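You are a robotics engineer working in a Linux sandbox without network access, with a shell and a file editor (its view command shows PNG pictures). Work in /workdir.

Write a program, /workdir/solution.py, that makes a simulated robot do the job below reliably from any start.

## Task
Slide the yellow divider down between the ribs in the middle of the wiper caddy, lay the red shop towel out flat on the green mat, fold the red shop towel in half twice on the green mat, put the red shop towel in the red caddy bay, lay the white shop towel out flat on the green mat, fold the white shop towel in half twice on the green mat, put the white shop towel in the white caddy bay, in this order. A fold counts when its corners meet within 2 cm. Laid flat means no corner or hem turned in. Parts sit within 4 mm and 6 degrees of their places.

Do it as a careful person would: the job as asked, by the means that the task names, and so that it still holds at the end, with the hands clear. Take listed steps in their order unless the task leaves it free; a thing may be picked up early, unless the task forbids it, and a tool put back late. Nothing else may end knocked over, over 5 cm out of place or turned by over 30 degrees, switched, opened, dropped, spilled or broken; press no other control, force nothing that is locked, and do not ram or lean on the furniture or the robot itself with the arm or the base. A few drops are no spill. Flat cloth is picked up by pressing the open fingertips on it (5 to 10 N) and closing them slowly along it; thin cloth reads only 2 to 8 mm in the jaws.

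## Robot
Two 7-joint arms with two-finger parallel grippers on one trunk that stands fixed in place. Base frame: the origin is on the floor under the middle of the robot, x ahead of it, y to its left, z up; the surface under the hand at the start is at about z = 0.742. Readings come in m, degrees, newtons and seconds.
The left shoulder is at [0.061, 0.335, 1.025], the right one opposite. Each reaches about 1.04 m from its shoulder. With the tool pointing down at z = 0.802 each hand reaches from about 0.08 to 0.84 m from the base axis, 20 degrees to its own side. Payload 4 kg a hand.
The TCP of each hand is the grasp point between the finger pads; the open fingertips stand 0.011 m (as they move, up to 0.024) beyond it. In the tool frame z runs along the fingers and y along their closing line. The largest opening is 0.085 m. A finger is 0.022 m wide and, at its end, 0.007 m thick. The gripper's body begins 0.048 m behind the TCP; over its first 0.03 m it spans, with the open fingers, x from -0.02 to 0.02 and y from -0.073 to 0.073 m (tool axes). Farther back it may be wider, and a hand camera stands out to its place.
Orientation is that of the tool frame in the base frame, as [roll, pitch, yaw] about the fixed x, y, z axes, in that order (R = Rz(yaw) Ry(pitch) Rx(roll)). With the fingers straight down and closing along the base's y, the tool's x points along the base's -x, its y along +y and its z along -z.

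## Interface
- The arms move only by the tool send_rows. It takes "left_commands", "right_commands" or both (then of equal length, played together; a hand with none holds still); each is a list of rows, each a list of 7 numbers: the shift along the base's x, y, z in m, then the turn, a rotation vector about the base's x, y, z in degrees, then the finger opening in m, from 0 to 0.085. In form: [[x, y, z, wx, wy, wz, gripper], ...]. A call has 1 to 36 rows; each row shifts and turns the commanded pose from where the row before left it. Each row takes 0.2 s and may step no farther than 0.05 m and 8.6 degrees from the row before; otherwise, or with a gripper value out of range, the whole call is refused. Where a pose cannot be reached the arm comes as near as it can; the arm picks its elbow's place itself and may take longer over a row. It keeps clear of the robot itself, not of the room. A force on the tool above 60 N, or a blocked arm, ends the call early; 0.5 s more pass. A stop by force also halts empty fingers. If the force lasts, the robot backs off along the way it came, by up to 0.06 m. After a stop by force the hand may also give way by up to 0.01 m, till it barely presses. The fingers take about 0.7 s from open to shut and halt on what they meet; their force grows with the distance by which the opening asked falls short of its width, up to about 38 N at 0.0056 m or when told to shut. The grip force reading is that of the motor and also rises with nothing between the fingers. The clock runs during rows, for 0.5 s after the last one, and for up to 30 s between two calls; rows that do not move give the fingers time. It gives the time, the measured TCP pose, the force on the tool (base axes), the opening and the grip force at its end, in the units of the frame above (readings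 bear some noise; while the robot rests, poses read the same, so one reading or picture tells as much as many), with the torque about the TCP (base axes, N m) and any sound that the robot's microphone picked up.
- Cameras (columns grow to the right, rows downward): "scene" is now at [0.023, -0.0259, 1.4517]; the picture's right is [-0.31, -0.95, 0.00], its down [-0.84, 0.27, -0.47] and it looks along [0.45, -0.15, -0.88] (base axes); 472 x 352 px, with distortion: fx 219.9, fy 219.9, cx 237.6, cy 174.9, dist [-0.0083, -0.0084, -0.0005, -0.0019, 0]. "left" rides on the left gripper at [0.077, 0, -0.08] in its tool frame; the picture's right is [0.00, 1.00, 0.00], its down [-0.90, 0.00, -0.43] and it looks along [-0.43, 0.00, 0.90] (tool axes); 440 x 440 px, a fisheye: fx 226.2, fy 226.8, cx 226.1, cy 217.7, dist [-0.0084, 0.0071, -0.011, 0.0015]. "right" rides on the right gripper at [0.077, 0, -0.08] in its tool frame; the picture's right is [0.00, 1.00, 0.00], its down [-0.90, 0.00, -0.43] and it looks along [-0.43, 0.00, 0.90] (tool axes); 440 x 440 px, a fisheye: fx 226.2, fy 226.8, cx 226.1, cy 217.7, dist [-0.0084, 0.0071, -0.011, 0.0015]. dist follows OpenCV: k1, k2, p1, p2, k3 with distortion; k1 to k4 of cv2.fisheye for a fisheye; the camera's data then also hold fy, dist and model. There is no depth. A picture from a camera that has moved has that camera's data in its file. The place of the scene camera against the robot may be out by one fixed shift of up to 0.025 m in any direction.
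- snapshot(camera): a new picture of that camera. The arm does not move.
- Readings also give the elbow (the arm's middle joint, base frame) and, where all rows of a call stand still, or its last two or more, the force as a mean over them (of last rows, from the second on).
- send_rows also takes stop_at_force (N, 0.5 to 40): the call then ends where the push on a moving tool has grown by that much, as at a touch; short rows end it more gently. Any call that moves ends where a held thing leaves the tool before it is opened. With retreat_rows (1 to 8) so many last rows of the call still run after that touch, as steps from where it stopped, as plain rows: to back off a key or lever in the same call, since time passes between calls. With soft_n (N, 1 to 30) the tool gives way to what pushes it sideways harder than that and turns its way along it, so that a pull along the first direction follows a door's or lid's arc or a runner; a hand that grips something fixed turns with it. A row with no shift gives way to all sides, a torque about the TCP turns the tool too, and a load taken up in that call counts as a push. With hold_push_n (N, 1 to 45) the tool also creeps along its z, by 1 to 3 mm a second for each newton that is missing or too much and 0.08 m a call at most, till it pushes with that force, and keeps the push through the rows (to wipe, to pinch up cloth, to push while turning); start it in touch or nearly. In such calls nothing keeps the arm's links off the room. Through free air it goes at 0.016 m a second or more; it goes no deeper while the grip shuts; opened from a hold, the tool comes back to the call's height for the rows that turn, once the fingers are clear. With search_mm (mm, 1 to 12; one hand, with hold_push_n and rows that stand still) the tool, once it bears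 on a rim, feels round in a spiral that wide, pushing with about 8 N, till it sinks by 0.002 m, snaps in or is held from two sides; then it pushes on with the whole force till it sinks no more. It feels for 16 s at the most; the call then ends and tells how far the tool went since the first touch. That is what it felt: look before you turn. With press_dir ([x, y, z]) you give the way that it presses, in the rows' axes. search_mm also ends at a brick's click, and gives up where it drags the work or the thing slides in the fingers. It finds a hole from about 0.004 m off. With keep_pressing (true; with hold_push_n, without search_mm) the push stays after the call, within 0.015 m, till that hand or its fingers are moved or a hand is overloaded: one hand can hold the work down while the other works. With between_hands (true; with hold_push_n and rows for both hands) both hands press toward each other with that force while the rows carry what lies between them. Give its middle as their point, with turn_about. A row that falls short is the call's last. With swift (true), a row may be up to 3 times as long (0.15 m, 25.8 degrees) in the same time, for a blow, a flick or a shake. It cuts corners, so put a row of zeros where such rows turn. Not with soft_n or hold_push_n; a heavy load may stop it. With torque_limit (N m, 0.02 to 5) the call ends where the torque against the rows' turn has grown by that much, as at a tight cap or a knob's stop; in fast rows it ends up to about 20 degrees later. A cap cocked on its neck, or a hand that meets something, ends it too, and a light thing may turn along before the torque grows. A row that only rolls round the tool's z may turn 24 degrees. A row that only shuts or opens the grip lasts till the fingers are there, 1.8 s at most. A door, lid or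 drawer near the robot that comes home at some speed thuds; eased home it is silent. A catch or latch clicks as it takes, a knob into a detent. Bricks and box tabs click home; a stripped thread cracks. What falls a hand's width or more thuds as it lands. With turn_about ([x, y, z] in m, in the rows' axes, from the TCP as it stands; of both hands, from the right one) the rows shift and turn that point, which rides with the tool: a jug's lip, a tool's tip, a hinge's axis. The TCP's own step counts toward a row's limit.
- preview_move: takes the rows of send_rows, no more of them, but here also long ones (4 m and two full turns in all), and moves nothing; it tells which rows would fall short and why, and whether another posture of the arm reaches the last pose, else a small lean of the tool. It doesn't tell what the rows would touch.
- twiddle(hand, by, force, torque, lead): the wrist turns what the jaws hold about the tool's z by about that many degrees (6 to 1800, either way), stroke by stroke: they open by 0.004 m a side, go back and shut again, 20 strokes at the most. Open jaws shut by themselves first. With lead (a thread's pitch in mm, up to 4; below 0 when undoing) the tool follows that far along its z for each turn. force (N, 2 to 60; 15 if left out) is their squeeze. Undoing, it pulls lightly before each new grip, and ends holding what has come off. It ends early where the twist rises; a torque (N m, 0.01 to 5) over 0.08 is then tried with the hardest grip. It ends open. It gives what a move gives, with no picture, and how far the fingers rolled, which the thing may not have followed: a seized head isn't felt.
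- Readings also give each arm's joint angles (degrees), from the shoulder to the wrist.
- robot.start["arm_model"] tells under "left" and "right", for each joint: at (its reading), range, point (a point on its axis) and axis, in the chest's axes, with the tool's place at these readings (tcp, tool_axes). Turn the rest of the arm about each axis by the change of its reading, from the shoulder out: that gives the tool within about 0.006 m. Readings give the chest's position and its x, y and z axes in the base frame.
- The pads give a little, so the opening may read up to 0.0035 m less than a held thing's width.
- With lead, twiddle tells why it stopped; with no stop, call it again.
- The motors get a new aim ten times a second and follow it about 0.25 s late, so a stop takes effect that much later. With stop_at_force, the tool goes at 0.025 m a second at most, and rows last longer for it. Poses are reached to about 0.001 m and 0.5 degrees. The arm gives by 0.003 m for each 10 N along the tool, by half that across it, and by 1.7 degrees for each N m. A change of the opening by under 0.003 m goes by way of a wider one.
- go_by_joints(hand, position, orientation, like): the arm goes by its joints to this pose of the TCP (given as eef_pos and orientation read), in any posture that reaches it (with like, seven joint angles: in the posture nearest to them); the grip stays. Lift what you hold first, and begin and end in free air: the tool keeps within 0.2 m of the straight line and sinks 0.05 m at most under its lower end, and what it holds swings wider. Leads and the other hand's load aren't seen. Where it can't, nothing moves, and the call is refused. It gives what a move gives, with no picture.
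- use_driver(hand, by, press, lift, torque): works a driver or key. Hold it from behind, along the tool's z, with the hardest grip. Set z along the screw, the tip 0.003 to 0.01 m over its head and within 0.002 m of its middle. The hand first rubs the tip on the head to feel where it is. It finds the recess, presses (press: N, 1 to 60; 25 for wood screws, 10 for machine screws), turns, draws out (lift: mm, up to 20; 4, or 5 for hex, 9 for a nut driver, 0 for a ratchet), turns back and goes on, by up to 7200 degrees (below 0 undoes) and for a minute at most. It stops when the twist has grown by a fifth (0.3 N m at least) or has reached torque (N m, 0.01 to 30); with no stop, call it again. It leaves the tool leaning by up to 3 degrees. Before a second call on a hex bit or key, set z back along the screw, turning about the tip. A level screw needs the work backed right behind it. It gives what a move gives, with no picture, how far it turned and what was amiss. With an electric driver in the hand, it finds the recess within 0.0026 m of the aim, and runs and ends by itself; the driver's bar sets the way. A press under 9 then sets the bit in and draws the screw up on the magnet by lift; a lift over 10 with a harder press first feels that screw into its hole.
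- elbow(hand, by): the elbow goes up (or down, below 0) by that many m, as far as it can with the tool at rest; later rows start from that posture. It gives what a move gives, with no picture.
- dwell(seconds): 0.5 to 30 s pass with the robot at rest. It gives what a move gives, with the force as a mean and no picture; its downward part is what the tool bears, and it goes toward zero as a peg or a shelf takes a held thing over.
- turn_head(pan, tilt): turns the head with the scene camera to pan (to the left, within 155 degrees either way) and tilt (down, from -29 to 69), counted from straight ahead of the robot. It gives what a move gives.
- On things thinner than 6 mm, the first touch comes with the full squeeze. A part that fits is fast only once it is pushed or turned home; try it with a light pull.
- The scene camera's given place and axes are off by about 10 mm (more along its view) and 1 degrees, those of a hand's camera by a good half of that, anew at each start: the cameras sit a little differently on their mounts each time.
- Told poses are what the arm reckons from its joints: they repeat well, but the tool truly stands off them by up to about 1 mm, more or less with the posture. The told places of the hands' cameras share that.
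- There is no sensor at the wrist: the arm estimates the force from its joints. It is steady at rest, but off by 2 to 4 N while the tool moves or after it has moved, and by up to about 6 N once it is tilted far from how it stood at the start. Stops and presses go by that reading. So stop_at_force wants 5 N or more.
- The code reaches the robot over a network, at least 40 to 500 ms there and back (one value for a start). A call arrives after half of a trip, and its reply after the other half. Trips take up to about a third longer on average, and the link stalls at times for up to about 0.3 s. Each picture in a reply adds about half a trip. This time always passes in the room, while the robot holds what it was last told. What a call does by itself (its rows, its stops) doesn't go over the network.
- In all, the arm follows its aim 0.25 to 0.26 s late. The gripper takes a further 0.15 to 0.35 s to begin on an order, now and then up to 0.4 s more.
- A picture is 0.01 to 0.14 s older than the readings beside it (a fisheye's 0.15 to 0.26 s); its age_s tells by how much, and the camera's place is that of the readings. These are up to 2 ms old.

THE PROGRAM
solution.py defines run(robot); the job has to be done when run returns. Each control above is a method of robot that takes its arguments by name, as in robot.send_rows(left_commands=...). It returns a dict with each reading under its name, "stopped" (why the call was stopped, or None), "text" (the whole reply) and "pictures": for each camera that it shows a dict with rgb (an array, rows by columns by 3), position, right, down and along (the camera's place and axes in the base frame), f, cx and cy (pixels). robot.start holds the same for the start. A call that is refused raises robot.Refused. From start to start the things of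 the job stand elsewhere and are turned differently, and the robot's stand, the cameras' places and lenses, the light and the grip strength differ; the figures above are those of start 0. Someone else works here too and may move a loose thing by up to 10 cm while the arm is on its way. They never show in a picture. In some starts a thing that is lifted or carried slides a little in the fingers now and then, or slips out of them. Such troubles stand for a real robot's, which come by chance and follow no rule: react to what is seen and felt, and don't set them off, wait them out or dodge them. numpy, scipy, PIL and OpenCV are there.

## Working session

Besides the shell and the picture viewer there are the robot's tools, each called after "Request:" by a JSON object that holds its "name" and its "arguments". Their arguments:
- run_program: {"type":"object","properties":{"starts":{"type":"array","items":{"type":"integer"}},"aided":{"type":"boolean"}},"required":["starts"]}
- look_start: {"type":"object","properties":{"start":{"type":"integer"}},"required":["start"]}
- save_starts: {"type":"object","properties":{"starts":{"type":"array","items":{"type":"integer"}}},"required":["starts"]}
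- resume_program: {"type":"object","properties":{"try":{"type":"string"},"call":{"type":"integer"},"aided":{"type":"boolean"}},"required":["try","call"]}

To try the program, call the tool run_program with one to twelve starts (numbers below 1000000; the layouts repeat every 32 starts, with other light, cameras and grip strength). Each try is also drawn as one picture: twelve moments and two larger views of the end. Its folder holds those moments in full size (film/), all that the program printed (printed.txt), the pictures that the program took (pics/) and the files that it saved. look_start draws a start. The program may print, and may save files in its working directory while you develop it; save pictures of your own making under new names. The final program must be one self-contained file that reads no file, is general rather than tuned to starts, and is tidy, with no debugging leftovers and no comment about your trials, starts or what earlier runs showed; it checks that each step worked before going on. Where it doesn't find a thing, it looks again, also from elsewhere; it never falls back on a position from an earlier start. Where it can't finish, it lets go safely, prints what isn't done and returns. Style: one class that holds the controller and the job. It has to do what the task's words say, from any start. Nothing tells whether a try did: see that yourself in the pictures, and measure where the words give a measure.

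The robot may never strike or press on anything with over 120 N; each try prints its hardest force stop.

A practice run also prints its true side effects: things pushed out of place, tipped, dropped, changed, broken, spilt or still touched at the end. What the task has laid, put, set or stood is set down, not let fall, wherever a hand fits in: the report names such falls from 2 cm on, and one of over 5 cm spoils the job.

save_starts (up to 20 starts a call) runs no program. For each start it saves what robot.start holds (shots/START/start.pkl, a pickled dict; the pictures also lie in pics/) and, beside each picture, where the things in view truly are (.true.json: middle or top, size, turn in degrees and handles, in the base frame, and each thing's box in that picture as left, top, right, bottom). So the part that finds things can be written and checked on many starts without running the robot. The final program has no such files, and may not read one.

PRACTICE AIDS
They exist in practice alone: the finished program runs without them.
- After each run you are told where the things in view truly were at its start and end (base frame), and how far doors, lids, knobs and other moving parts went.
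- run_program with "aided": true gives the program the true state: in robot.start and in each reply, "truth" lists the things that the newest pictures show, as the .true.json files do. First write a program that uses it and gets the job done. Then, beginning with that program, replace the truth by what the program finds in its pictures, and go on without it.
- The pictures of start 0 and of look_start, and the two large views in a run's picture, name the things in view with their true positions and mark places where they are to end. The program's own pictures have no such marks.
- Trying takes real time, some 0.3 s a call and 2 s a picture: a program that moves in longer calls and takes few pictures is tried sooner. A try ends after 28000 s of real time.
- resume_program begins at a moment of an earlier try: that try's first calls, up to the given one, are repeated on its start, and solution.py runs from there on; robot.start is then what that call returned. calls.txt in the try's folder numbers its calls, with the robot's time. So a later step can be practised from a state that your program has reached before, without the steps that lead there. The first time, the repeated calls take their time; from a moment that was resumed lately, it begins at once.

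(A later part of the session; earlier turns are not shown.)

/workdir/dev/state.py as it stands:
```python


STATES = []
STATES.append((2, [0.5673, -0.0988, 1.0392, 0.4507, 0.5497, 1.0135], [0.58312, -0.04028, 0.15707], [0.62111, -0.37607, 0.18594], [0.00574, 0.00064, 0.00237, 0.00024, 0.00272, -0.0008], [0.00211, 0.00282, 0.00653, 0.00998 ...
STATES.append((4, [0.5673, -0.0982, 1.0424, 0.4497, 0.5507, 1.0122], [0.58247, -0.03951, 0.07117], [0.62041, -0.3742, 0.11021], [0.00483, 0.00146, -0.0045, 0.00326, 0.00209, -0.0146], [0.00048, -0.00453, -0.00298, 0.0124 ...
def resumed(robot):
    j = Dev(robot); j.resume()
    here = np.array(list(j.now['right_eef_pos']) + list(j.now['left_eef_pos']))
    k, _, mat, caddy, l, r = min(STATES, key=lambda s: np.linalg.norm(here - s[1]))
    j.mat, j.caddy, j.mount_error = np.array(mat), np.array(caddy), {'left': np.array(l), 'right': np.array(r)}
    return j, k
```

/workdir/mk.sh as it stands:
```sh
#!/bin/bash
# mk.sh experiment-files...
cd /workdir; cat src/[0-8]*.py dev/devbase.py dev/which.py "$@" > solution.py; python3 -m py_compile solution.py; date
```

```bash
cd /workdir; cat src/50_towel.py src/60_spread.py
```

```text
    # ------------------------------------------------------------------ seeing the towels

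    def towel_in(self, view, colour):
        """The outline of the towel that lies on the table or the mat, or None."""
        cell = 0.002
        rgb, seen, places = self.top_view(view, self.on_mat(0.1, 0.15), 0.55, MAT_Z + 0.002, cell)
        bare = (self.mask_of(rgb, "table") | self.mask_of(rgb, "green")) & seen
        room = np.zeros(seen.shape, np.uint8)
        for patch in self.patches(cv2.erode(bare.astype(np.uint8), np.ones((3, 3))))[:1]:
            cv2.fillConvexPoly(room, cv2.convexHull(cv2.findNonZero(patch.astype(np.uint8))), 1)
        room = seen & (room > 0)
        if self.caddy is not None:
            away = self.unit(self.nearest_turn(self.caddy[2] + 90, self.bearing(self.caddy[:2] - self.mat[:2]), 180))
            room &= self.outside_box(places - 0.15 * away, self.caddy, CADDY_SIZE + 0.3) > 0.006
        cloth = (self.mask_of(rgb, colour) & room).astype(np.uint8)
        cloth = cv2.morphologyEx(cloth, cv2.MORPH_CLOSE, np.ones((3, 3)))
        cloth = cv2.morphologyEx(cloth, cv2.MORPH_OPEN, np.ones((2, 2)), anchor=(0, 0))
        for patch in self.patches(cloth, 0.008 / cell ** 2):
            rim = (cv2.dilate(patch.astype(np.uint8), np.ones((9, 9))) > 0) & ~patch
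            if bare[rim].mean() > 0.5 and cloth[patch].mean() > 0.75 and patch.sum() * cell ** 2 < 0.11:
                return self.outline_of(view, patch, places)
        return None

    def outline_of(self, view, patch, places):
        """The border of a patch of the top view, each point moved onto the edge in the picture."""
        contour = cv2.findContours(patch.astype(np.uint8), cv2.RETR_EXTERNAL, cv2.CHAIN_APPROX_NONE)[0][0]
        points = places[contour[:, 0, 1], contour[:, 0, 0]]
        along = np.roll(points, -3, axis=0) - np.roll(points, 3, axis=0)
        across = along[:, ::-1] * [1.0, -1.0] / (np.linalg.norm(along, axis=1, keepdims=True) + 1e-9)
        offsets = np.linspace(-0.007, 0.007, 29)
        probes = points[:, None] + offsets[:, None] * across[:, None]
        rgb, _ = self.sample(view, np.dstack([probes, np.full(probes.shape[:2], MAT_Z + 0.002)]))
        near, far = rgb[:, :3].mean(axis=1), rgb[:, -3:].mean(axis=1)
        share = np.einsum("ijk,ik->ij", rgb - near[:, None], far - near) / (np.sum((far - near) ** 2, axis=1) + 1e-6)[:, None]
        shifts = [np.interp(0.5, np.maximum.accumulate(row), offsets) for row in share]
        return gaussian_filter1d(points + np.clip(shifts, -0.004, 0.004)[:, None] * across, 0.7, axis=0, mode="wrap")

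    def locate_towel(self, colour, place=None):
        """The towel's outline, seen from above."""
        def finder(view):
            return self.towel_in(view, colour)

        if place is None:
            place = self.search(finder, colour + " towel", self.survey[::-1]).mean(axis=0)
        return self.look_down_on(place, 0.38, finder, colour + " towel")[1]

    @staticmethod
    def area_of(outline):
        return cv2.contourArea(np.float32(outline * 1000)) * 1e-6

    @staticmethod
    def depth_in(outline, point):
        """How far a point lies inside an outline."""
        return cv2.pointPolygonTest(np.float32(outline * 1000), (1000 * float(point[0]), 1000 * float(point[1])), True) / 1000

    def corners_of(self, outline):
        """The largest quadrilateral in the outline's hull: far left, near left, near right, far right."""
        hull = outline[cv2.convexHull(np.float32(outline * 1000), returnPoints=False)[:, 0]]
        spans = hull[None] - hull[:, None]
        areas = spans[:, :, None, 0] * spans[:, None, :, 1] - spans[:, :, None, 1] * spans[:, None, :, 0]
        first, third = np.unravel_index(np.argmax(np.ptp(areas, axis=2)), areas.shape[:2])
        corners = hull[[first, np.argmin(areas[first, third]), third, np.argmax(areas[first, third])]]
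        return max((np.roll(corners, -k, axis=0) for k in range(4)),
                   key=lambda c: (c[0] + c[1] - c[2] - c[3])[1] + (c[0] + c[3] - c[1] - c[2])[0])

    @staticmethod
    def sides_of(corners):
        return np.linalg.norm(corners - np.roll(corners, -1, axis=0), axis=1)

    def overhang(self, outline):
        """How far an outline stands out over the mat's edge."""
        return self.outside_box(outline, self.mat, MAT_SIZE).max()

    def tip_angles(self, outline):
        """The angle of the outline at each of its four corners; one that is turned in is blunt."""
        ahead, behind = np.roll(outline, 7, axis=0) - outline, np.roll(outline, -7, axis=0) - outline
        cosines = np.sum(ahead * behind, axis=1) / np.linalg.norm(ahead, axis=1) / np.linalg.norm(behind, axis=1)
        return np.degrees(np.arccos([cosines[np.linalg.norm(outline - corner, axis=1) < 0.008].max()
                                     for corner in self.corners_of(outline)]))

    def unevenness(self, outline):
        """How far the outline is from the whole square on the mat; up to 1 the towel lies flat."""
        return max((TOWEL_SIDE - self.sides_of(self.corners_of(outline)).min()) / 0.015,
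                   (TOWEL_SIDE - np.sqrt(self.area_of(outline))) / 0.0095,
                   (self.tip_angles(outline).max() - 90) / 28, 1.2 + self.overhang(outline) / 0.01)

    # ------------------------------------------------------------------ pinching cloth

    def bite(self, outline, corner, outward, inward, tail):
        """Where the jaws' middle goes at a corner, with up to `tail` of cloth beyond the outer
        finger. The jaws close along `outward`, and `inward` leads from the corner along that hem."""
        offsets = np.arange(0.05, -0.15, -0.002)
        for aside in np.arange(0.009, 0.06, 0.003):
            on = np.array([self.depth_in(outline, corner + aside * inward + k * outward) > 0 for k in offsets])
            hem = int(np.argmax(on))
            spare = 0.002 * np.argmin(np.r_[on[hem:], False]) - PINCH_GAP - 0.006
            if spare >= 0.005:
                return corner + (aside + 0.004) * inward + (offsets[hem] - min(tail, spare) - PINCH_GAP / 2) * outward
        return corner + 0.025 * (inward - outward)

    @staticmethod
    def fingertip(gap):
        """How far the fingertips stand beyond the TCP at this opening."""
        return FINGERTIP - 0.013 * (gap / OPEN) ** 2.5

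    def tip_of(self, pose):
        return pose[:3] + self.rotation(pose).apply([0.0, 0.0, self.fingertip(pose[6])])

    def touching(self, hand, at, yaws, gap=PINCH_GAP, liked=0.0, tilt=(0.0, 0.0)):
        """The pose that sets both fingertips down at `at`. To reach it the hand may lean, but only
        about the jaws' closing line, since both fingers have to bear on the cloth."""
        poses = []
        for lean, yaw in itertools.product(sorted(range(-24, 46, 3), key=lambda lean: abs(lean - liked)), yaws):
            pose = np.r_[at, MAT_Z + 0.003, yaw, lean * self.unit(yaw) + tilt, gap]
            pose[:3] -= self.rotation(pose).apply([0.0, 0.0, self.fingertip(gap)])
            edge = np.clip(lean / 10, -1, 1) * FINGER_WIDTH / 2 * np.cos(np.radians(lean))
            pose[:3] += np.r_[-0.6 * edge * self.unit(yaw), FINGER_WIDTH / 2 * abs(np.sin(np.radians(lean)))]
            poses.append(pose)
        return min(poses, key=lambda pose: max(self.overreach(hand, pose), 0.003))

    def still_there(self, hand, colour, outline):
        """Whether the hand's camera sees the towel where its outline was."""
        rgb, seen, places = self.top_view(self.shoot(hand), self.aim[hand], 0.09, MAT_Z + 0.006, 0.004)
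        depth = np.apply_along_axis(lambda point: self.depth_in(outline, point), 2, places)
        bare = (self.mask_of(rgb, "table") | self.mask_of(rgb, "green"))[seen & (depth > 0.008)]
        cloth = self.mask_of(rgb, colour)[seen & (depth < -0.015) & (depth > -0.03)]
        return bare.sum() <= 0.1 * bare.size and cloth.sum() <= 0.35 * cloth.size

    def pinch(self, colour, outline, grasps, push=8.0, drift=(0.0, 0.0)):
        """Presses the open fingertips of one or both hands on the cloth and draws them together."""
        goals = {hand: self.altered(grasps[hand], by=[0.0, 0.0, 0.06]) if hand in grasps else self.parking(hand)
                 for hand in HANDS}
        self.fly(settle=1, **goals)
        if not self.still_there(next(iter(grasps)), colour, outline):
            raise RuntimeError(f"the {colour} towel was not where it had been seen")
        self.move({**{hand: self.altered(pose, by=[0.0, 0.0, 0.012]) for hand, pose in grasps.items()}, "step": 0.02},
                  {**grasps, "step": 0.006})
        self.squeeze(grasps, push, drift)
        if min(map(self.gap, grasps)) < 0.001:
            raise RuntimeError(f"a pinch on the {colour} towel caught nothing")

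    def squeeze(self, grasps, push, drift):
        """Shuts the jaws slowly while they press on the cloth, then eases off and grips firmly."""
        width = max(pose[6] for pose in grasps.values())
        for settle in (4, 1, 1):
            gap = max(map(self.gap, grasps))
            shift = np.asarray(drift) * gap / width
            legs = [{**self.raised(grasps, 0.0, gap), "rows": settle}]
            legs.append({**{hand: self.altered(self.aim[hand], by=shift, gap=0.0) for hand in grasps},
                         "rows": max(int(gap / SQUEEZE_STEP), 1), "ramp": True})
            if self.attempt(*legs, hold_push_n=push) or max(map(self.gap, grasps)) < 0.012:
                break
        eased = {hand: self.altered(self.aim[hand], z=self.measured(hand)[2] + 0.001, gap=0.0) for hand in grasps}
        self.let_go({**eased, "rows": 2})
        for _ in range(2):
            weak = [hand for hand in grasps if self.now[hand + "_grasp_force"] < 13]
            if weak:
                self.attempt({hand: self.altered(eased[hand], gap=self.gap(hand) + 0.0032) for hand in weak},
                             {**{hand: eased[hand] for hand in weak}, "rows": 3})
        for hand in grasps:
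            self.aim[hand][6] = 0.0

    def raised(self, hands, height, gap=None):
        return {hand: self.altered(self.aim[hand], by=[0.0, 0.0, height], gap=gap) for hand in hands}

    def carry(self, *legs):
        """Moves with cloth in the jaws, and checks that it is still there."""
        hands = [hand for hand in HANDS if any(hand in leg for leg in legs)]
        if not self.attempt(*legs) or min(map(self.gap, hands)) < 0.0008:
            raise RuntimeError(self.now["stopped"] or "the cloth could not be carried there")

    def let_go(self, *legs, **options):
        """Plays legs in which the jaws give up the cloth, also past a stop for that very reason."""
        for leg in legs:
            if not self.attempt(leg, **options) and "left the tool" in (self.now["stopped"] or ""):
                self.attempt(leg, **options)

    # ------------------------------------------------------------------ spreading with one hand

    def towel_place(self):
        """Where on the mat a flat towel is best in reach of both hands."""
        return self.on_mat(np.clip((0.533 - self.mat[0]) / 3, -0.015, 0.015), np.clip(-self.mat[1] / 5, 0.0, 0.028))

    def tip_grasp(self, hand, outline, tip, outward, inward):
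        outward = self.unit(self.bearing(outward))
        across = self.unit(self.nearest_turn(self.bearing(outward) + 90, self.bearing(inward), 180))
        yaws = [self.nearest_turn(self.bearing(outward) + 90, turn * SIDE[hand], 180) for turn in (80, 160)]
        return self.touching(hand, self.bite(outline, tip, outward, across, 0.006), yaws)

    def drag(self, colour, outline):
        """Draws the towel onto the mat by its leading corner, which pulls the hems there straight."""
        middle = outline.mean(axis=0)
        hand = "left" if middle[1] > self.mat[1] - 0.03 else "right"
        lead = -SIDE[hand] * self.unit(self.mat[2] + 90)
        way = 1 if (middle - self.mat[:2]) @ self.unit(self.mat[2]) < 0.08 else -1
        ahead = way * self.unit(self.mat[2])
        corner = max(self.corners_of(outline), key=lambda point: point @ (ahead + lead))
        outward = self.unit(self.bearing(corner - middle)) + 0.7 * lead
        self.pinch(colour, outline, {hand: self.tip_grasp(hand, outline, corner, outward, -ahead)})
        self.carry({**self.raised([hand], 0.05), "step": 0.025})
        end = self.towel_place() + (0.09 - 0.015 * way) * ahead + 0.115 * lead
        entry = end - 0.235 * lead + np.clip((self.aim[hand][:2] - end) @ ahead, -0.2, 0.0) * ahead
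        self.trail(hand, entry, 0.09, end)

    def shake_out(self, colour, outline, shunned):
        """Lifts the bunched towel by a tip till it hangs free, and trails it over the mat."""
        middle, choices = outline.mean(axis=0), []
        for hand, tip in itertools.product(HANDS, self.corners_of(outline)):
            grasp = self.tip_grasp(hand, outline, tip, tip - middle, self.mat[:2] - tip)
            score = np.linalg.norm(tip - middle) + (tip - middle) @ [-0.1, 0.1] + 0.02 * SIDE[hand]
            score -= 20 * self.overreach(hand, grasp) + max(self.overhang(tip[None]), 0.0)
            score -= 0.1 * sum(np.linalg.norm(tip - place) < 0.03 for place in shunned)
            choices.append((score, hand, grasp, tip))
        _, hand, grasp, tip = max(choices, key=lambda choice: choice[0])
        shunned.append(tip)
        self.pinch(colour, outline, {hand: grasp})
        self.carry({**self.raised([hand], 0.15), "step": 0.03})
        self.hang_and_trail(hand)

    def hang_and_trail(self, hand):
        start, end = (0.26, -0.16) if hand == "left" else (-0.18, 0.21)
        left = self.unit(self.mat[2] + 90)
        self.trail(hand, self.towel_place() + start * left, 0.39, self.towel_place() + end * left)

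    def trail(self, hand, entry, height, end):
        """Takes what the hand holds from over `entry` down to `end`, and lets it go there."""
        path = [[*entry, TOUCH_Z + height], [*(0.77 * end + 0.23 * entry), TOUCH_Z + 0.05], [*end, TOUCH_Z + 0.006]]
        self.attempt(*({hand: self.reach(hand, point, self.aim[hand][3], 0.0), "step": 0.035} for point in path))
        if self.aim[hand][2] > TOUCH_Z + 0.03:
            self.attempt({hand: self.reach(hand, path[-1], self.aim[hand][3], 0.0), "step": 0.035})
        self.let_go({**self.raised([hand], 0.0, PINCH_GAP), "rows": 3})

    # ------------------------------------------------------------------ spreading with both hands

    @staticmethod
    def splay(spacing):
        """How far both hands lean apart at this spacing, so that their cameras stay clear."""
        return np.clip((0.235 - spacing) / 0.0034, 0.0, 24.0)

    def pair_places(self, ahead, spacing):
        middle = self.towel_place() + ahead * self.unit(self.mat[2])
        return {hand: middle + SIDE[hand] * spacing / 2 * self.unit(self.mat[2] + 90) for hand in HANDS}

    def pair_at(self, ahead, height, spacing, tilt=0.0):
        """Both hands side by side, `ahead` of the middle of the towel's place and this high over it."""
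        yaws = {hand: self.mat[2] + 90 * SIDE[hand] for hand in HANDS}
        return {hand: self.reach(hand, [*at, TOUCH_Z + height], yaws[hand], 0.0,
                                 self.splay(spacing) * self.unit(yaws[hand]) + tilt * self.unit(self.mat[2]))
                for hand, at in self.pair_places(ahead, spacing).items()}

    def spacing_of(self, poses):
        """The distance between the fingertips of both hands in these poses."""
        return np.linalg.norm((self.tip_of(poses["left"]) - self.tip_of(poses["right"]))[:2])

    def hem_grasps(self, outline, ends, way):
        """The pinches at the left and right ends of a far hem (way 1) or a near one (way -1)."""
        along = self.bearing(ends[0] - ends[1])
        places = [self.bite(outline, end, way * self.unit(along - 90), -SIDE[hand] * self.unit(along), TAIL)
                  for hand, end in zip(HANDS, ends)]
        splay = self.splay(np.linalg.norm(places[0] - places[1]))
        return {hand: self.touching(hand, at, [along - 90 + 90 * SIDE[hand]], liked=splay)
                for hand, at in zip(HANDS, places)}

    def choose_hem(self, outline, liked, shunned):
        """The way, the grasps and the middle of the edge that both hands can best take, or None."""
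        choices = []
        for pair in itertools.combinations(self.corners_of(outline), 2):
            ends = np.array(sorted(pair, key=lambda point: -point[1]))
            along, length = self.bearing(ends[0] - ends[1]), np.linalg.norm(ends[0] - ends[1])
            if abs(along - 90) > 55 or length < 0.19 or self.overhang(ends) > 0.06:
                continue
            beyond = (outline - ends[0]) @ self.unit(along - 90)
            way = 1 if beyond.max() < -beyond.min() else -1
            grasps = self.hem_grasps(outline, ends, way)
            tried = sum(np.linalg.norm(ends.mean(axis=0) - place) < 0.03 for place in shunned)
            if tried < 2 and self.spacing_of(grasps) > 0.16 and max(self.overreach(hand, grasps[hand]) for hand in HANDS) < 0.004:
                cost = abs(along - 90) / 45 + (way != liked) + abs(length - TOWEL_SIDE) / 0.05 + 0.5 * tried
                choices.append((cost + (way * beyond).max() / 0.05, way, grasps, ends.mean(axis=0)))
        return min(choices, key=lambda choice: choice[0])[1:] if choices else None

    def hang_and_lay(self, colour, outline, way, grasps):
        """Lifts the towel by two corners till it hangs free, draws it taut and lays it down."""
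        spacing = self.spacing_of(grasps) - 0.012
        widest = TOWEL_SIDE - 0.023 if self.area_of(outline) > 0.8 * TOWEL_SIDE ** 2 else 0.36
        self.pinch(colour, outline, grasps)
        self.carry({**self.raised(HANDS, 0.03), "step": 0.015},
                   self.pair_at(0.0, 0.2, spacing), self.pair_at(-0.19 * way, 0.29, spacing), {"rows": 2})
        if spacing < widest:
            self.attempt({**self.pair_at(-0.19 * way, 0.29, widest), "step": 0.003}, stop_at_force=7)
        spacing = self.spacing_of(self.aim) - 0.005
        tilt, retreat = LANDING
        self.carry({**self.pair_at(-0.19 * way, 0.26, spacing), "step": 0.02},
                   {**self.pair_at(0.02 * way, 0.055, spacing, -tilt * way), "step": 0.03},
                   {**self.pair_at((0.087 - TAIL + retreat) * way, TAIL + 0.004, spacing, -tilt * way), "step": 0.015},
                   {"rows": 1}, {**self.pair_at((0.087 - TAIL) * way, 0.003, spacing, -tilt * way), "step": 0.008})
        self.stroke_out(way, spacing)

    def stroke_out(self, way, spacing):
        """Presses the pinched hem on the mat and draws its pleat flat between the parting fingers."""
        def pressing(ahead, gap, wider=0.0):
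            return {hand: self.touching(hand, at, [self.mat[2] + 90 * SIDE[hand]], gap, self.splay(spacing))
                    for hand, at in self.pair_places((ahead - TAIL) * way, spacing + wider).items()}

        self.carry(pressing(0.087, 0.0))
        self.attempt({**pressing(0.087, 0.0), "rows": 4}, {**pressing(0.125, 0.04, 0.003), "rows": 7, "ramp": True},
                     {**pressing(0.142, 0.068, 0.005), "rows": 6, "ramp": True}, {"rows": 2}, hold_push_n=7)
        self.let_go({**self.raised(HANDS, 0.03, 0.068), "step": 0.015})

    def pull_apart(self, ends, length):
        """Presses a fingertip on each end of a diagonal and draws it out to this length."""
        along = self.unit(self.bearing(ends[0] - ends[1]))
        stroke = (length - np.linalg.norm(ends[0] - ends[1])) / 2

        def tips(out, height=0.0):
            return {hand: self.reach(hand, [*(end + SIDE[hand] * (out - 0.033) * along), TOUCH_Z + height], 90 * SIDE[hand], 0.0)
                    for hand, end in zip(HANDS, ends)}

        self.fly(**tips(0.0, 0.025))
        self.move({**tips(0.0), "step": 0.01})
        self.attempt({**tips(0.0), "rows": 4}, {**tips(stroke + 0.003), "step": 0.003}, {"rows": 1},
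                     hold_push_n=8, press_dir=[0.0, 0.0, -1.0])
        self.move({**tips(stroke, -0.002)}, {**tips(stroke, 0.03), "step": 0.01})

    def give_up_cloth(self):
        """Lays down on the mat whatever cloth the hands hold, and opens them."""
        holding = [hand for hand in HANDS if self.aim[hand][6] == 0.0 and self.gap(hand) > 0.0008]
        raised = [hand for hand in holding if self.aim[hand][2] > TOUCH_Z + 0.05]
        if len(raised) == 1:
            hand, other = raised[0], OTHER[raised[0]]
            self.attempt({other: self.altered(self.aim[other], z=max(self.aim[other][2], TRAVEL_Z), gap=OPEN)})
            self.attempt({other: self.parking(other)})
            self.hang_and_trail(hand)
        elif raised:
            self.attempt({**self.pair_at(0.08, 0.01, self.spacing_of(self.aim)), "step": 0.03})
        self.let_go({**{hand: self.altered(self.aim[hand], gap=max(self.aim[hand][6], PINCH_GAP))
                        for hand in HANDS}, "rows": 3})

    def spread(self, colour, place=None, way=1):
        """Lays the towel out flat on the mat and gives its outline."""
        shunned, best, idle = [], 0.0, 0
        for turn in range(24):
            outline = self.locate_towel(colour, place)
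            if self.unevenness(outline) < 1.0 + 0.05 * max(turn - 8, 0):
                return outline
            openness = self.area_of(outline) / TOWEL_SIDE ** 2
            idle = 0 if openness > min(best + 0.03, 0.75) else idle + 1
            best = max(best, openness)
            hem = self.choose_hem(outline, way, shunned) if idle < 4 else None
            try:
                if hem is not None:
                    shunned.append(hem[2])
                    self.hang_and_lay(colour, outline, *hem[:2])
                elif self.overhang(outline.mean(axis=0)[None]) > 0.0:
                    self.drag(colour, outline)
                else:
                    best = 0.0
                    self.shake_out(colour, outline, shunned)
                place, way, shunned = self.towel_place(), 1 if hem is None else -hem[0], []
            except RuntimeError as trouble:
                print(f"Spreading the {colour} towel again: {trouble}")
                self.give_up_cloth()
                place = outline.mean(axis=0)
        raise RuntimeError(f"the {colour} towel could not be laid flat")
```

```bash
cd /workdir; cat src/70_fold.py; echo -------; cat dev/f2lib.py; echo -------; cat dev/e16.py; echo ------; cat dev/phase.py dev/devbase.py dev/which.py; cat st.py
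```

```text
    # ------------------------------------------------------------------ folding

    def lift_by_line(self, colour, outline, ends, insets, turn, gap, push):
        """Pinches the towel at both ends of a line across it; gives the hands' spacing. `turn` is
        90 with the hands' cameras between them, and 270 with the cameras outside."""
        along = self.bearing(ends[0] - ends[1])
        grasps = {}
        for hand, end, inset in zip(HANDS, ends, insets):
            at = end + (self.depth_in(outline, end) - inset) * SIDE[hand] * self.unit(along)
            grasps[hand] = self.touching(hand, at, [along - 90 + turn * SIDE[hand]], gap)
        self.pinch(colour, outline, grasps, push)
        self.carry({**self.raised(HANDS, 0.08), "step": 0.02})
        return self.spacing_of(grasps)

    def lay_folded(self, middle, along, turn, spacing, gap):
        """Lays down the two halves that hang from the hands, with the fold toward the robot."""
        heading, drop = self.unit(along + 90), (TOWEL_SIDE - gap) / 2
        fold = middle + (TOWEL_SIDE / 4 - gap / 2) * heading

        def poses(ahead, height, tilt, opening=0.0):
            return {hand: self.reach(hand, [*(fold + ahead * heading + SIDE[hand] * spacing / 2 * self.unit(along)),
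                                            TOUCH_Z + height], along - 90 + turn * SIDE[hand], opening, tilt * heading)
                    for hand in HANDS}

        self.carry({**poses(-drop - 0.022, drop + 0.03, 0), "step": 0.025}, {"rows": 3})
        self.phase('hanging')
        self.carry({**poses(-drop - 0.012, drop + 0.002, 0), "step": 0.02},
                   {**poses(-drop / 2, drop / 2 + 0.01, 15), "step": 0.015},
                   {**poses(-0.015, 0.025, 30), "step": 0.015}, {**poses(0.0, 0.006, 30), "step": 0.01})
        self.phase('laid')
        self.let_go({**poses(0.0, 0.009, 30, 0.021), "rows": 3, "ramp": True},
                    {**poses(0.028, 0.042, 30, 0.021), "step": 0.01})

    def fold_once(self, colour, outline):
        """Halves the flat towel, and lays the strip askew so that both hands can take its middle."""
        far_left, near_left, near_right, far_right = self.corners_of(outline)
        ends = (far_left + near_left) / 2, (far_right + near_right) / 2
        spacing = self.lift_by_line(colour, outline, ends, (0.014, 0.014), 90, PINCH_GAP, FOLD_PUSH)
        self.lay_folded(self.strip_place(), self.mat[2] + STRIP_BEARING, 90, spacing + 0.007, PINCH_GAP)

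    def strip_place(self):
        return self.on_mat(np.clip((0.533 - self.mat[0]) / 4, -0.012, 0.012), np.clip(-0.06 - self.mat[1], -0.04, 0.04))

    def quarter_place(self):
        return self.on_mat(np.clip(0.565 - self.mat[0], -0.08, 0.08), np.clip(-0.03 - self.mat[1], 0.0, 0.09))

    def fold_again(self, colour, outline):
        """Halves the strip, and lays it square with the first fold toward the caddy."""
        corners = self.corners_of(outline)
        sides = self.sides_of(corners)
        middles = ((corners + np.roll(corners, -1, axis=0)) / 2)[int(sides[1::2].sum() > sides[::2].sum())::2]
        ends = sorted(middles, key=lambda point: -point[1])
        spacing = self.lift_by_line(colour, outline, ends, STACK_INSETS, 270, STACK_GAP, STACK_PUSH)
        self.lay_folded(self.quarter_place(), self.mat[2] + 90, 270, spacing + STACK_STRETCH, STACK_GAP)

    # ------------------------------------------------------------------ stowing

    def bay(self, colour):
        return self.caddy[:2] + BAY_OFFSET * (1 if colour == "red" else -1) * self.unit(self.caddy[2])

    def stow(self, colour, outline):
        """Takes the folded towel by its closed edge and draws it over the caddy's rim into its bay."""
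        _, _, near, far = self.corners_of(outline)
        outward = self.unit(self.bearing(far - near) - 90)
        edge = (near + far) / 2
        at = edge + (self.depth_in(outline, edge) + 0.008 - PINCH_GAP / 2) * outward
        grasp = self.touching("right", at, [self.bearing(far - near)], tilt=3.0 * outward)
        self.pinch(colour, outline, {"right": grasp}, 12.0, -(PINCH_GAP / 2 - 0.003) * outward)
        heading = self.nearest_turn(self.caddy[2], -90.0, 90)

        def pose(ahead, height, tilt, gap=0.0):
            return {"right": self.reach("right", [*(self.bay(colour) + ahead * self.unit(heading)), TOUCH_Z + height],
                                        heading + 90, gap, tilt * self.unit(heading))}

        start = self.tip_of(self.aim["right"])[:2] + 0.02 * outward
        self.carry({"right": self.reach("right", [*start, TOUCH_Z + 0.012], grasp[3], 0.0, 30 * outward), "step": 0.01},
                   {**pose(-0.175, 0.015, 30), "step": 0.015})
        self.phase('lined')
        self.carry({**pose(-0.15, 0.055, 30), "step": 0.015},
                   {**pose(-0.08, 0.055, 30), "step": 0.015}, {**pose(0.0, 0.045, 30), "step": 0.015},
                   {**pose(0.048, 0.02, 15), "step": 0.01}, {**pose(0.053, 0.008, 15), "step": 0.01})
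        self.phase('laid')
        self.let_go({**pose(0.053, 0.01, 15, 0.022), "rows": 3, "ramp": True}, {**pose(0.07, 0.06, 15, 0.022), "step": 0.01})
-------

def truth(j, colour, tag, cam='scene'):
    if cam == 'scene': j.robot.snapshot(camera='scene')
    else: j.shoot(cam)
    t = j.T(colour + ' shop towel'); c = np.array(t['own_corners'])
    d = sorted(1000 * np.linalg.norm(a - b) for a, b in itertools.combinations(c, 2))
    tip = j.tip_of(j.measured('right'))
    j.log('   PHASE', tag, 'max %.0f' % d[-1], 'rel tip', ' '.join(str((1000 * (p - [tip[0], tip[1], MAT_Z])).round().astype(int)) for p in c), 'tipz %.0f' % (1000 * (tip[2] - MAT_Z)), 'top', t['top_z'], 'open', t['lies_open'])
    return c

def fold2(j, colour, outline, gap=0.07, push=20.0, shift=(0.0, 0.0), tilt=35.0, end_h=0.008, place=None, pull=0.0, drag=0.0):
    h = 'right'
    c = j.corners_of(outline)
    along = j.bearing(c[0] + c[1] - c[2] - c[3])
    at = j.box_of(outline)[0] + shift[0] * j.unit(along - 90) + shift[1] * j.unit(along)
    grasp = j.touching(h, at, [along - 90], gap)
    j.pinch(colour, outline, {h: grasp}, push)
    truth(j, colour, 'pinched', h)
    drop = (TOWEL_SIDE - gap) / 2
    heading = j.mat[2] - 90
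    place = (j.on_mat(0.0, 0.0) if place is None else place) + (0.075 - gap / 2) * j.unit(heading)
    def pose(ahead, height, lean=0.0, gap=0.0):
        return {h: j.reach(h, [*(place + ahead * j.unit(heading)), TOUCH_Z + height], j.mat[2], gap, lean * j.unit(heading))}
    j.carry({**j.raised([h], drop + 0.03), 'step': 0.02}, {**pose(-drop - 0.022 - drag, drop + 0.03), 'step': 0.02}, {'rows': 3})
    truth(j, colour, 'hanging', h)
    j.carry({**pose(-drop - 0.012 - pull - drag, drop + 0.002), 'step': 0.02}, {**pose(-drop / 2 - pull - drag / 2, drop / 2 + 0.01, tilt / 2), 'step': 0.015})
    truth(j, colour, 'half', h)
    j.carry({**pose(-0.015, 0.025, tilt), 'step': 0.015}, {**pose(0.0, end_h, tilt), 'step': 0.01})
    truth(j, colour, 'laid', h)
    j.let_go({**pose(0.0, end_h + 0.003, tilt, 0.022), 'rows': 3, 'ramp': True})
    j.let_go({**pose(0.045 * np.sin(np.radians(tilt + 10)), end_h + 0.003 + 0.045 * np.cos(np.radians(tilt + 10)), tilt, 0.022), 'step': 0.01})

def stow2(j, colour, outline, gap=0.045, beyond=0.008, push=12.0, tilt=30.0, end_tilt=15.0, over=0.055, aside=0.0):
    h = 'right'
    _, _, near, far = j.corners_of(outline)
    outward = j.bearing(far - near) - 90
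    fold = (near + far) / 2 + aside * j.unit(outward + 90)
    at = fold + (j.depth_in(outline, fold) + beyond - gap / 2) * j.unit(outward)
    grasp = j.touching(h, at, [outward + 90], gap, tilt=3.0 * j.unit(outward))
    j.pinch(colour, outline, {h: grasp}, push, -(gap / 2 - 0.003) * j.unit(outward))
    truth(j, colour, 'taken', h)
    heading = j.nearest_turn(j.caddy[2], -90.0, 90)
    bay = j.caddy[:2] + BAY_OFFSET * (1 if colour == 'red' else -1) * j.unit(j.caddy[2])
    def pose(ahead, height, lean=0.0, gap=0.0):
        return {h: j.reach(h, [*(bay + ahead * j.unit(heading)), TOUCH_Z + height], heading + 90, gap, lean * j.unit(heading))}
    here = j.tip_of(j.aim[h])[:2]
    first = j.reach(h, [*(here + 0.02 * j.unit(outward)), TOUCH_Z + 0.012], j.aim[h][3], 0.0, tilt * j.unit(outward))
    j.carry({h: first, 'step': 0.01}, {**pose(-0.17, 0.015, tilt), 'step': 0.015})
    truth(j, colour, 'lined', h)
    j.carry({**pose(-0.145, over, tilt), 'step': 0.015}, {**pose(-0.08, over, tilt), 'step': 0.015})
    truth(j, colour, 'over', h)
    j.carry({**pose(0.0, over - 0.01, tilt), 'step': 0.015})
    truth(j, colour, 'middle', h)
    end = 0.085 - gap + beyond
    j.carry({**pose(end, 0.02, end_tilt), 'step': 0.01}, {**pose(end + 0.005, 0.008, end_tilt), 'step': 0.01})
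    truth(j, colour, 'laid', h)
    j.let_go({**pose(end + 0.005, 0.01, end_tilt, 0.022), 'rows': 3, 'ramp': True})
    truth(j, colour, 'opened', h)
    j.let_go({**pose(end + 0.025, 0.06, end_tilt, 0.022), 'step': 0.01})
    j.look(h, j.looking_at(h, bay, 0.25))
    truth(j, colour, 'stowed')

def truth1(j, colour, tag, cam='scene'):
    if cam == 'scene': j.robot.snapshot(camera='scene')
    else: j.shoot(cam)
    t = j.T(colour + ' shop towel'); c = np.array(t['own_corners'])
    out = ''
    for h in HANDS:
        tip = j.tip_of(j.measured(h))
        mine = [p for p in c if (p[1] - c[:, 1].mean()) * SIDE[h] > 0]
        out += f' | {h[0]} ' + ' '.join(str((1000 * (p - [tip[0], tip[1], MAT_Z])).round().astype(int)) for p in mine) + ' d=%.0f z=%.0f' % (1000 * np.linalg.norm(mine[0] - mine[-1]), 1000 * (tip[2] - MAT_Z))
    j.log('   PHASE', tag, out, 'spacing %.0f' % (1000 * j.spacing_of({h: j.measured(h) for h in HANDS})), 'top', t['top_z'])
    return c

def fold1(j, colour, outline, gap=0.045, push=10.0, inset=0.014, tilt=30.0, end_h=0.005, stretch=0.0, way=-1, pull=0.0, cam='scene'):
    corners = j.corners_of(outline)
    ends = (corners[0] + corners[1]) / 2, (corners[3] + corners[2]) / 2
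    along = j.bearing(ends[0] - ends[1])
    grasps = {}
    for hand, end in zip(HANDS, ends):
        at = end + (j.depth_in(outline, end) - inset) * SIDE[hand] * j.unit(along)
        grasps[hand] = j.touching(hand, at, [along - 90 + 90 * SIDE[hand]], gap)
    spacing = j.spacing_of(grasps)
    j.pinch(colour, outline, grasps, push)
    truth1(j, colour, 'pinched', cam)
    drop = (TOWEL_SIDE - gap) / 2
    base = 0.575 - j.towel_place()[0] + way * (0.075 - gap / 2)
    def pose(ahead, height, lean=0.0, gap=0.0):
        return {h: j.altered(p, gap=gap) for h, p in j.pair_at(base + way * ahead, height, spacing, way * lean).items()}
    j.carry({**j.raised(HANDS, 0.08), 'step': 0.02}, {**pose(-drop - 0.022, drop + 0.025), 'step': 0.02}, {'rows': 3})
    truth1(j, colour, 'hanging', cam)
    if stretch:
        spacing += stretch
        j.attempt({**pose(-drop - 0.022, drop + 0.025), 'step': 0.002}, stop_at_force=6)
        spacing = j.spacing_of(j.aim) - 0.002
        truth1(j, colour, 'stretched', cam)
    j.carry({**pose(-drop - 0.012 - pull, drop + 0.002), 'step': 0.02}, {**pose(-drop / 2 - pull, drop / 2 + 0.01, tilt / 2), 'step': 0.015})
    truth1(j, colour, 'half', cam)
    j.carry({**pose(-0.015, 0.025, tilt), 'step': 0.015}, {**pose(0.0, end_h, tilt), 'step': 0.01})
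    truth1(j, colour, 'laid', cam)
    j.let_go({**pose(0.0, end_h + 0.003, tilt, 0.02), 'rows': 3, 'ramp': True},
             {**pose(0.04 * np.sin(np.radians(tilt + 10)), end_h + 0.003 + 0.04 * np.cos(np.radians(tilt + 10)), tilt, 0.02), 'step': 0.01})
    truth1(j, colour, 'withdrawn', cam)

def geo(j, colour, tag):
    j.robot.snapshot(camera='scene')
    t = j.T(colour + ' shop towel'); a = 1000 * np.array(t['own_corners'])
    j.log('   GEO', tag, 'sides', np.linalg.norm(a - np.roll(a, -1, 0), axis=1).round(), 'diag', np.round([np.linalg.norm(a[0] - a[2]), np.linalg.norm(a[1] - a[3])]), 'mid', a.mean(axis=0).round(), 'z', (a[:, 2] - 742).round(), 'top', t['top_z'], 'open', t['lies_open'])

def iron(j, colour, ends, stroke, push, inset=0.035):
    along = j.unit(j.bearing(ends[0] - ends[1]))
    def poses(out):
        return {h: j.touching(h, e + SIDE[h] * (out - inset) * along, [90 * SIDE[h]], 0.0) for h, e in zip(HANDS, ends)}
    j.fly(**{h: j.altered(p, by=[0, 0, 0.03]) for h, p in poses(0.0).items()})
    j.move({**poses(0.0), 'step': 0.01})
    j.attempt({**poses(0.0), 'rows': 4}, {**poses(stroke), 'step': 0.002}, {'rows': 1}, hold_push_n=push)
    geo(j, colour, f'pulled {stroke} {push}')
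    j.move({**j.raised(HANDS, 0.03), 'step': 0.01})
    geo(j, colour, 'released')
-------

def run(robot):
    j, k = resumed(robot)
    colour = 'red'
    try:
        o = j.locate_towel(colour, j.towel_place())
        fold2(j, colour, o, gap=0.06, push=20.0, shift=(0.018, 0.0), place=j.on_mat(0.06, 0.02), drag=0.04)
        o = j.locate_towel(colour, j.on_mat(0.06, 0.02))
        truth(j, colour, 'folded')
    except Exception:
        j.log(traceback.format_exc())
------

def corners_log(j, colour, tag):
    t = j.T(colour + ' shop towel'); c = np.array(t['own_corners']) * 1000
    d = sorted(np.linalg.norm(a - b) for a, b in itertools.combinations(c, 2))
    j.log('   PHASE', tag, colour, 'd', np.round(d), 'rel', ' '.join(str((p - np.r_[c[:, :2].mean(axis=0), 742]).round().astype(int)) for p in c), 'top', t['top_z'], 'open', t['lies_open'])
    return d
def geo(j, colour, tag):
    t = j.T(colour + ' shop towel'); a = 1000 * np.array(t['own_corners'])
    j.log('   GEO', tag, 'sides', np.linalg.norm(a - np.roll(a, -1, 0), axis=1).round(), 'diag', np.round([np.linalg.norm(a[0] - a[2]), np.linalg.norm(a[1] - a[3])]), 'mid', a.mean(axis=0).round(), 'z', (a[:, 2] - 742).round(), 'top', t['top_z'], 'open', t['lies_open'])
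PHASES = 'right'
def _phase(j, tag):
    if PHASES == 'scene': j.robot.snapshot(camera='scene')
    elif PHASES: j.shoot(PHASES)
    if PHASES: corners_log(j, j.colour, tag)
Dev.phase = _phase


import time, traceback, pickle
np.set_printoptions(precision=4, suppress=True, linewidth=220)


class Spy:
    """Counts and logs the robot's calls."""
    def __init__(s, robot, log):
        s._r = robot; s._log = log; s.n = 0; s.start = robot.start; s.Refused = robot.Refused; s.truth = {}; s.t = 0
        s.see(robot.start)
    def see(s, r):
        for t in r.get('truth', []) or []:
            s.truth[t['name']] = t
    def __getattr__(s, name):
        f = getattr(s._r, name)
        def call(**kw):
            r = f(**kw); s.n += 1; s.see(r); s.t = r.get('t', s.t)
            if name != 'snapshot' and 't' in r:
                import inspect
                who = [x.function for x in inspect.stack(0)[1:7] if x.function not in ('attempt', 'move', 'call')][:2]
                out = f"[{s.n}] t={r['t']} {'<'.join(who)}"
                for h in HANDS:
                    if h + '_commands' in kw or kw.get('hand') == h:
                        out += f" | {h[0]}{len(kw.get(h + '_commands', []))} {r[h+'_eef_pos']} F={r[h+'_wrist_force']} gap={r[h+'_finger_gap']*1000:.1f} g={r[h+'_grasp_force']} j7={r[h+'_joint angles'][6]:.0f}"
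                extra = [l for l in r['text'].split('\n') if not l.startswith(('t:', 'left_', 'right_', 'chest', 'head', 'left joints allow', 'right joints allow', 'stops so far'))]
                s._log(out, *(['!!'] + extra if extra else []))
            return r
        return call


class Dev(TowelJob):
    def __init__(s, robot):
        s.logf = open('log.txt', 'w')
        spy = Spy(robot, s.log)
        if 'left_eef_pos' not in robot.start:
            spy.start = spy.dwell(seconds=0.5)
        super().__init__(spy)
        s.shots = 0
    def log(s, *a):
        print(*a, file=s.logf, flush=True)
    def resume(s):
        for h in HANDS:
            g = 0.0 if s.now[h + '_grasp_force'] > 6 else min(OPEN, s.gap(h))
            s.aim[h] = s.measured(h, SIDE[h] * (145 - s.now[h + '_joint angles'][6]), g)
    def shoot(s, camera):
        v = super().shoot(camera)
        s.keep(v)
        return v
    def keep(s, v):
        import inspect
        who = inspect.stack(0)[2].function
        d = {k: x for k, x in v.items() if k not in ('image', 'free')}
        d.update(truth=dict(s.robot.truth), mount=dict(s.mount_error), mat=s.mat, caddy=s.caddy, gaps={h: s.gap(h) for h in HANDS}, aim={h: s.aim[h].copy() for h in HANDS}, now={k: x for k, x in s.now.items() if k not in ('pictures', 'truth', 'text')}, who=who)
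        pickle.dump(d, open(f'v{s.robot.n:04d}_{v["camera"]}_{who}.pkl', 'wb'))
        s.log(f'[{s.robot.n}] shoot', v['camera'], who)
    def locate_towel(s, colour, place=None):
        o = super().locate_towel(colour, place); s.tw(colour, 'seen'); return o
    def T(s, name):
        return s.robot.truth.get(name)
    def tw(s, name, tag=''):
        t = s.T(name + ' shop towel')
        if t:
            s.log('   TRUTH', tag, name, t['own_corners'], 'open', t['lies_open'], 'top', t['top_z'])
            return np.array(t['own_corners'])


def trace(*names):
    for name in names:
        def make(name):
            base = getattr(TowelJob, name)
            def wrapped(s, *a, **k):
                r = base(s, *a, **k)
                def short(x):
                    if isinstance(x, Rotation): return str(np.round(x.as_euler('xyz', degrees=True), 2))
                    if isinstance(x, (tuple, list)): return '(' + ', '.join(short(y) for y in x) + ')'
                    if isinstance(x, dict): return '{..}'
                    if isinstance(x, np.ndarray) and x.size > 24: return f'<{x.shape}>'
                    if isinstance(x, float): return f'{x:.4f}'
                    return str(x).replace('\n', '')
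                s.log(f'   >> {name}{short(a)} = {short(r)}')
                return r
            return wrapped
        setattr(Dev, name, make(name))
STARTS = {0: [0.4483, 0.1056, 1.0644], 1: [0.4152, 0.1977, 1.0816], 2: [0.4117, 0.2041, 1.0783], 3: [0.4648, 0.2818, 1.075], 4: [0.4865, 0.2421, 1.0557], 5: [0.5036, 0.203, 0.9941], 6: [0.4649, 0.2811, 1.0601], 7: [0.4351, 0.15, 1.0672], 8: [0.5326, 0.1048, 1.007], 9: [0.505, 0.2755, 1.0309], 10: [0.507, 0.1956, 1.0284], 11: [0.4424, 0.1254, 1.0382], 12: [0.4249, 0.1749, 1.0634], 13: [0.4826, 0.2495, 1.0455], 14: [0.5162, 0.3409, 0.9929], 15: [0.5327, 0.1052, 1.0098], 16: [0.4899, 0.2349, 1.0527], 17: [0.422, 0.1827, 1.0804], 18: [0.5272, 0.1305, 0.9813], 19: [0.4273, 0.169, 1.0799], 20: [0.4764, 0.2627, 1.0024], 21: [0.5089, 0.1896, 0.9987], 22: [0.4901, 0.2345, 1.0525], 23: [0.3744, 0.0352, 1.012], 24: [0.5093, 0.1885, 1.0417], 25: [0.5026, 0.2041, 1.0075], 26: [0.4301, 0.1629, 1.0677], 27: [0.4487, 0.1005, 1.0349], 28: [0.5146, 0.1744, 1.0076], 29: [0.4425, 0.1242, 1.0508], 30: [0.4855, 0.2443, 1.05], 31: [0.469, 0.2756, 1.0458]}
def which(robot):
    p = np.array(robot.start['left_eef_pos'])
    return min(STARTS, key=lambda k: np.linalg.norm(p - STARTS[k]))
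# st.py run start call : writes dev/state.py with what the program knew at that call
import sys,glob,pickle,numpy as np
out='\n\nSTATES = []\n'
for a in sys.argv[1:]:
    run,s,call=a.split(':')
    fs=[f for f in sorted(glob.glob(f'/workdir/runs/{run}_start{s}/v*.pkl')) if int(f.split('/v')[-1][:4])<=int(call)+1]
    d=pickle.load(open(fs[-1],'rb'))
    L=lambda x: None if x is None else np.round(x,5).tolist()
    out+=f"STATES.append(({s}, {d['now']['right_eef_pos']+d['now']['left_eef_pos']}, {L(d['mat'])}, {L(d['caddy'])}, {L(d['mount']['left'])}, {L(d['mount']['right'])}))\n"
out+='''def resumed(robot):
    j = Dev(robot); j.resume()
    here = np.array(list(j.now['right_eef_pos']) + list(j.now['left_eef_pos']))
    k, _, mat, caddy, l, r = min(STATES, key=lambda s: np.linalg.norm(here - s[1]))
    j.mat, j.caddy, j.mount_error = np.array(mat), np.array(caddy), {'left': np.array(l), 'right': np.array(r)}
    return j, k
'''
open('/workdir/dev/state.py','w').write(out)
```

```bash
cd /workdir; python3 st.py 015:2:91; ./mk.sh dev/state.py dev/f2lib.py dev/e16.py; tail -n 12 runs/029_start2/calls.txt
```

```text
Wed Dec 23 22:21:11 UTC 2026
109 274.8 s snapshot
110 276.1 s send_rows
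111 276.2 s snapshot
112 278.8 s send_rows
113 278.8 s snapshot
114 281.0 s send_rows
115 281.1 s snapshot
116 282.8 s send_rows
117 284.1 s send_rows
118 284.2 s snapshot
119 288.1 s send_rows
120 288.2 s snapshot
```

Request:
{"name": "resume_program", "arguments": {"try": "029_start2", "call": 119, "aided": true}}

```text
start 2: the program ran to its end; ended at 318 s after 19 calls; force stops 0; side effects: none; picture: runs/031_start2/film.png
truly, at the start (base frame, m): yellow divider middle [0.848, -0.038, 0.774], turned -89.0 degrees; red shop towel middle [0.525, 0.362, 0.754], its own corners [[0.45, 0.425, 0.747], [0.475, 0.34, 0.766], [0.622, 0.301, 0.741], [0.58, 0.447, 0.741]], 27% lying open; green mat top [0.583, -0.04, 0.742], turned -90.0 degrees; red caddy bay top [0.72, -0.375, 0.744], turned -90.0 degrees; white shop towel middle [0.758, 0.326, 0.751], its own corners [[0.697, 0.214, 0.742], [0.844, 0.247, 0.741], [0.828, 0.402, 0.74], [0.708, 0.394, 0.759]], 33% lying open; white caddy bay top [0.52, -0.375, 0.744], turned -90.0 degrees; wiper caddy middle [0.62, -0.375, 0.762], turned -90.0 degrees
truly, at the end (base frame, m): yellow divider middle [0.848, -0.038, 0.774], turned -89.0 degrees; red shop towel middle [0.627, -0.007, 0.75], its own corners [[0.721, 0.053, 0.743], [0.675, 0.058, 0.743], [0.69, 0.046, 0.743], [0.699, 0.063, 0.745]], 27% lying open; green mat top [0.583, -0.04, 0.742], turned -90.0 degrees; red caddy bay top [0.72, -0.375, 0.744], turned -90.0 degrees; white shop towel middle [0.758, 0.326, 0.751], its own corners [[0.701, 0.207, 0.741], [0.844, 0.247, 0.741], [0.828, 0.402, 0.74], [0.707, 0.394, 0.76]], 34% lying open; white caddy bay top [0.52, -0.375, 0.744], turned -90.0 degrees; divider rest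 middle [0.848, -0.038, 0.751], turned -89.0 degrees; wiper caddy middle [0.62, -0.375, 0.762], turned -90.0 degrees
```

```bash
cd /workdir; cat runs/031_start2/log.txt | cut -c1-260; cat hv.py; python3 hv.py runs/031_start2 truth,look 4
```

```text
[1] t=289.3 fly<look | l3 [0.4498, 0.5499, 1.0124] F=[-1.2, -0.4, -2.4] gap=85.1 g=0.1 j7=120 | r3 [0.5685, -0.0979, 1.0427] F=[0.2, 0.2, -1.6] gap=85.1 g=0.0 j7=64
[2] shoot right look
   TRUTH seen red [[0.65, 0.12, 0.743], [0.649, -0.177, 0.743], [0.651, -0.174, 0.743], [0.652, 0.124, 0.744]] open 0.51 top 0.758
[3] t=293.1 fly<pinch | l15 [0.4498, 0.5499, 1.0123] F=[-0.7, 0.9, -2.8] gap=85.1 g=0.1 j7=120 | r15 [0.6041, -0.0315, 0.8235] F=[-0.5, 0.4, -1.8] gap=60.5 g=0.1 j7=140
[4] shoot right still_there
[5] t=295.0 pinch<fold2 | r6 [0.6046, -0.0315, 0.7636] F=[-1.3, -0.3, -1.4] gap=60.5 g=0.2 j7=139
[6] t=299.6 squeeze<pinch | r16 [0.611, -0.0302, 0.7676] F=[0.7, -1.7, 18.2] gap=8.8 g=41.4 j7=139
[7] t=300.6 let_go<squeeze | r2 [0.6102, -0.0306, 0.7678] F=[3.8, 1.9, 10.1] gap=8.8 g=40.2 j7=138
[8] shoot right truth
   PHASE pinched max 245 rel tip [ 50 127   1] [  47 -116    1] [  49 -112    1] [ 53 129   2] tipz 2 top 0.785 open 0.41
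[9] t=305.0 carry<fold2 | r19 [0.6406, 0.1144, 0.9059] F=[0.4, -0.3, -3.0] gap=2.9 g=14.8 j7=137
[10] shoot right truth
   PHASE hanging max 56 rel tip [75 13 20] [21 -2 14] [ 45 -12  25] [57 19 17] tipz 140 top 0.901 open 0.1
[11] t=307.6 carry<fold2 | r9 [0.6428, 0.007, 0.8374] F=[0.5, -0.6, -2.7] gap=2.9 g=15.4 j7=148
[12] shoot right truth
   PHASE half max 51 rel tip [77 82  1] [26 82  4] [40 63  6] [55 97  1] tipz 73 top 0.837 open 0.21
[13] t=310.1 carry<fold2 | r9 [0.6428, -0.0791, 0.7726] F=[-0.6, 0.5, -2.5] gap=2.9 g=16.1 j7=163
[14] shoot right truth
   PHASE laid max 46 rel tip [ 78 118   1] [ 32 122   1] [ 47 111   1] [ 56 127   3] tipz 11 top 0.78 open 0.26
[15] t=311.3 let_go<fold2 | r3 [0.6426, -0.079, 0.775] F=[0.4, -1.3, -2.0] gap=22.0 g=0.0 j7=162
[16] t=312.9 let_go<fold2 | r5 [0.6432, -0.1111, 0.8081] F=[0.9, -0.3, -4.4] gap=22.0 g=0.0 j7=164
[17] t=317.4 fly<look | l20 [0.4498, 0.55, 1.0124] F=[-0.6, 0.4, -2.5] gap=85.1 g=0.1 j7=120 | r20 [0.643, -0.0852, 1.0413] F=[0.3, 0.1, -3.5] gap=85.1 g=0.0 j7=62
[18] shoot right look
   TRUTH seen red [[0.721, 0.053, 0.743], [0.675, 0.058, 0.743], [0.69, 0.046, 0.743], [0.699, 0.063, 0.745]] open 0.27 top 0.778
   PHASE folded max 46 rel tip [ 78 138   1] [ 32 143   1] [ 47 131   1] [ 56 148   3] tipz 288 top 0.778 open 0.27
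# hv.py run_dir pattern cols [crop] : contact sheet of the saved hand views
import sys; sys.path.insert(0,'/workdir/dev')
from off import *
d,pat,cols=sys.argv[1],sys.argv[2],int(sys.argv[3])
ims=[];lab=[]
for f in sorted(glob.glob(f'/workdir/runs/{d}/v*.pkl')):
    if not any(p in f for p in pat.split(',')): continue
    v=pickle.load(open(f,'rb')); im=np.asarray(v['rgb'])
    if 'look' in f: im=cv2.resize(im[0:300,70:370],(380,380),interpolation=cv2.INTER_CUBIC)
    else: im=im[60:440,30:410]
    ims.append(im); lab.append(f.split('/v')[-1][:4])
sheet(ims,cols,labels=lab)Traceback (most recent call last):
  File "/workdir/hv.py", line 12, in <module>
    sheet(ims,cols,labels=lab)
    ~~~~~^^^^^^^^^^^^^^^^^^^^^
  File "/workdir/dev/off.py", line 16, in sheet
    h=max(i.shape[0] for i in ims); w=max(i.shape[1] for i in ims)
ValueError: max() iterable argument is empty
```

```bash
cd /workdir; python3 hv.py 031_start2 truth,look 4
```

```text
(no output)
```

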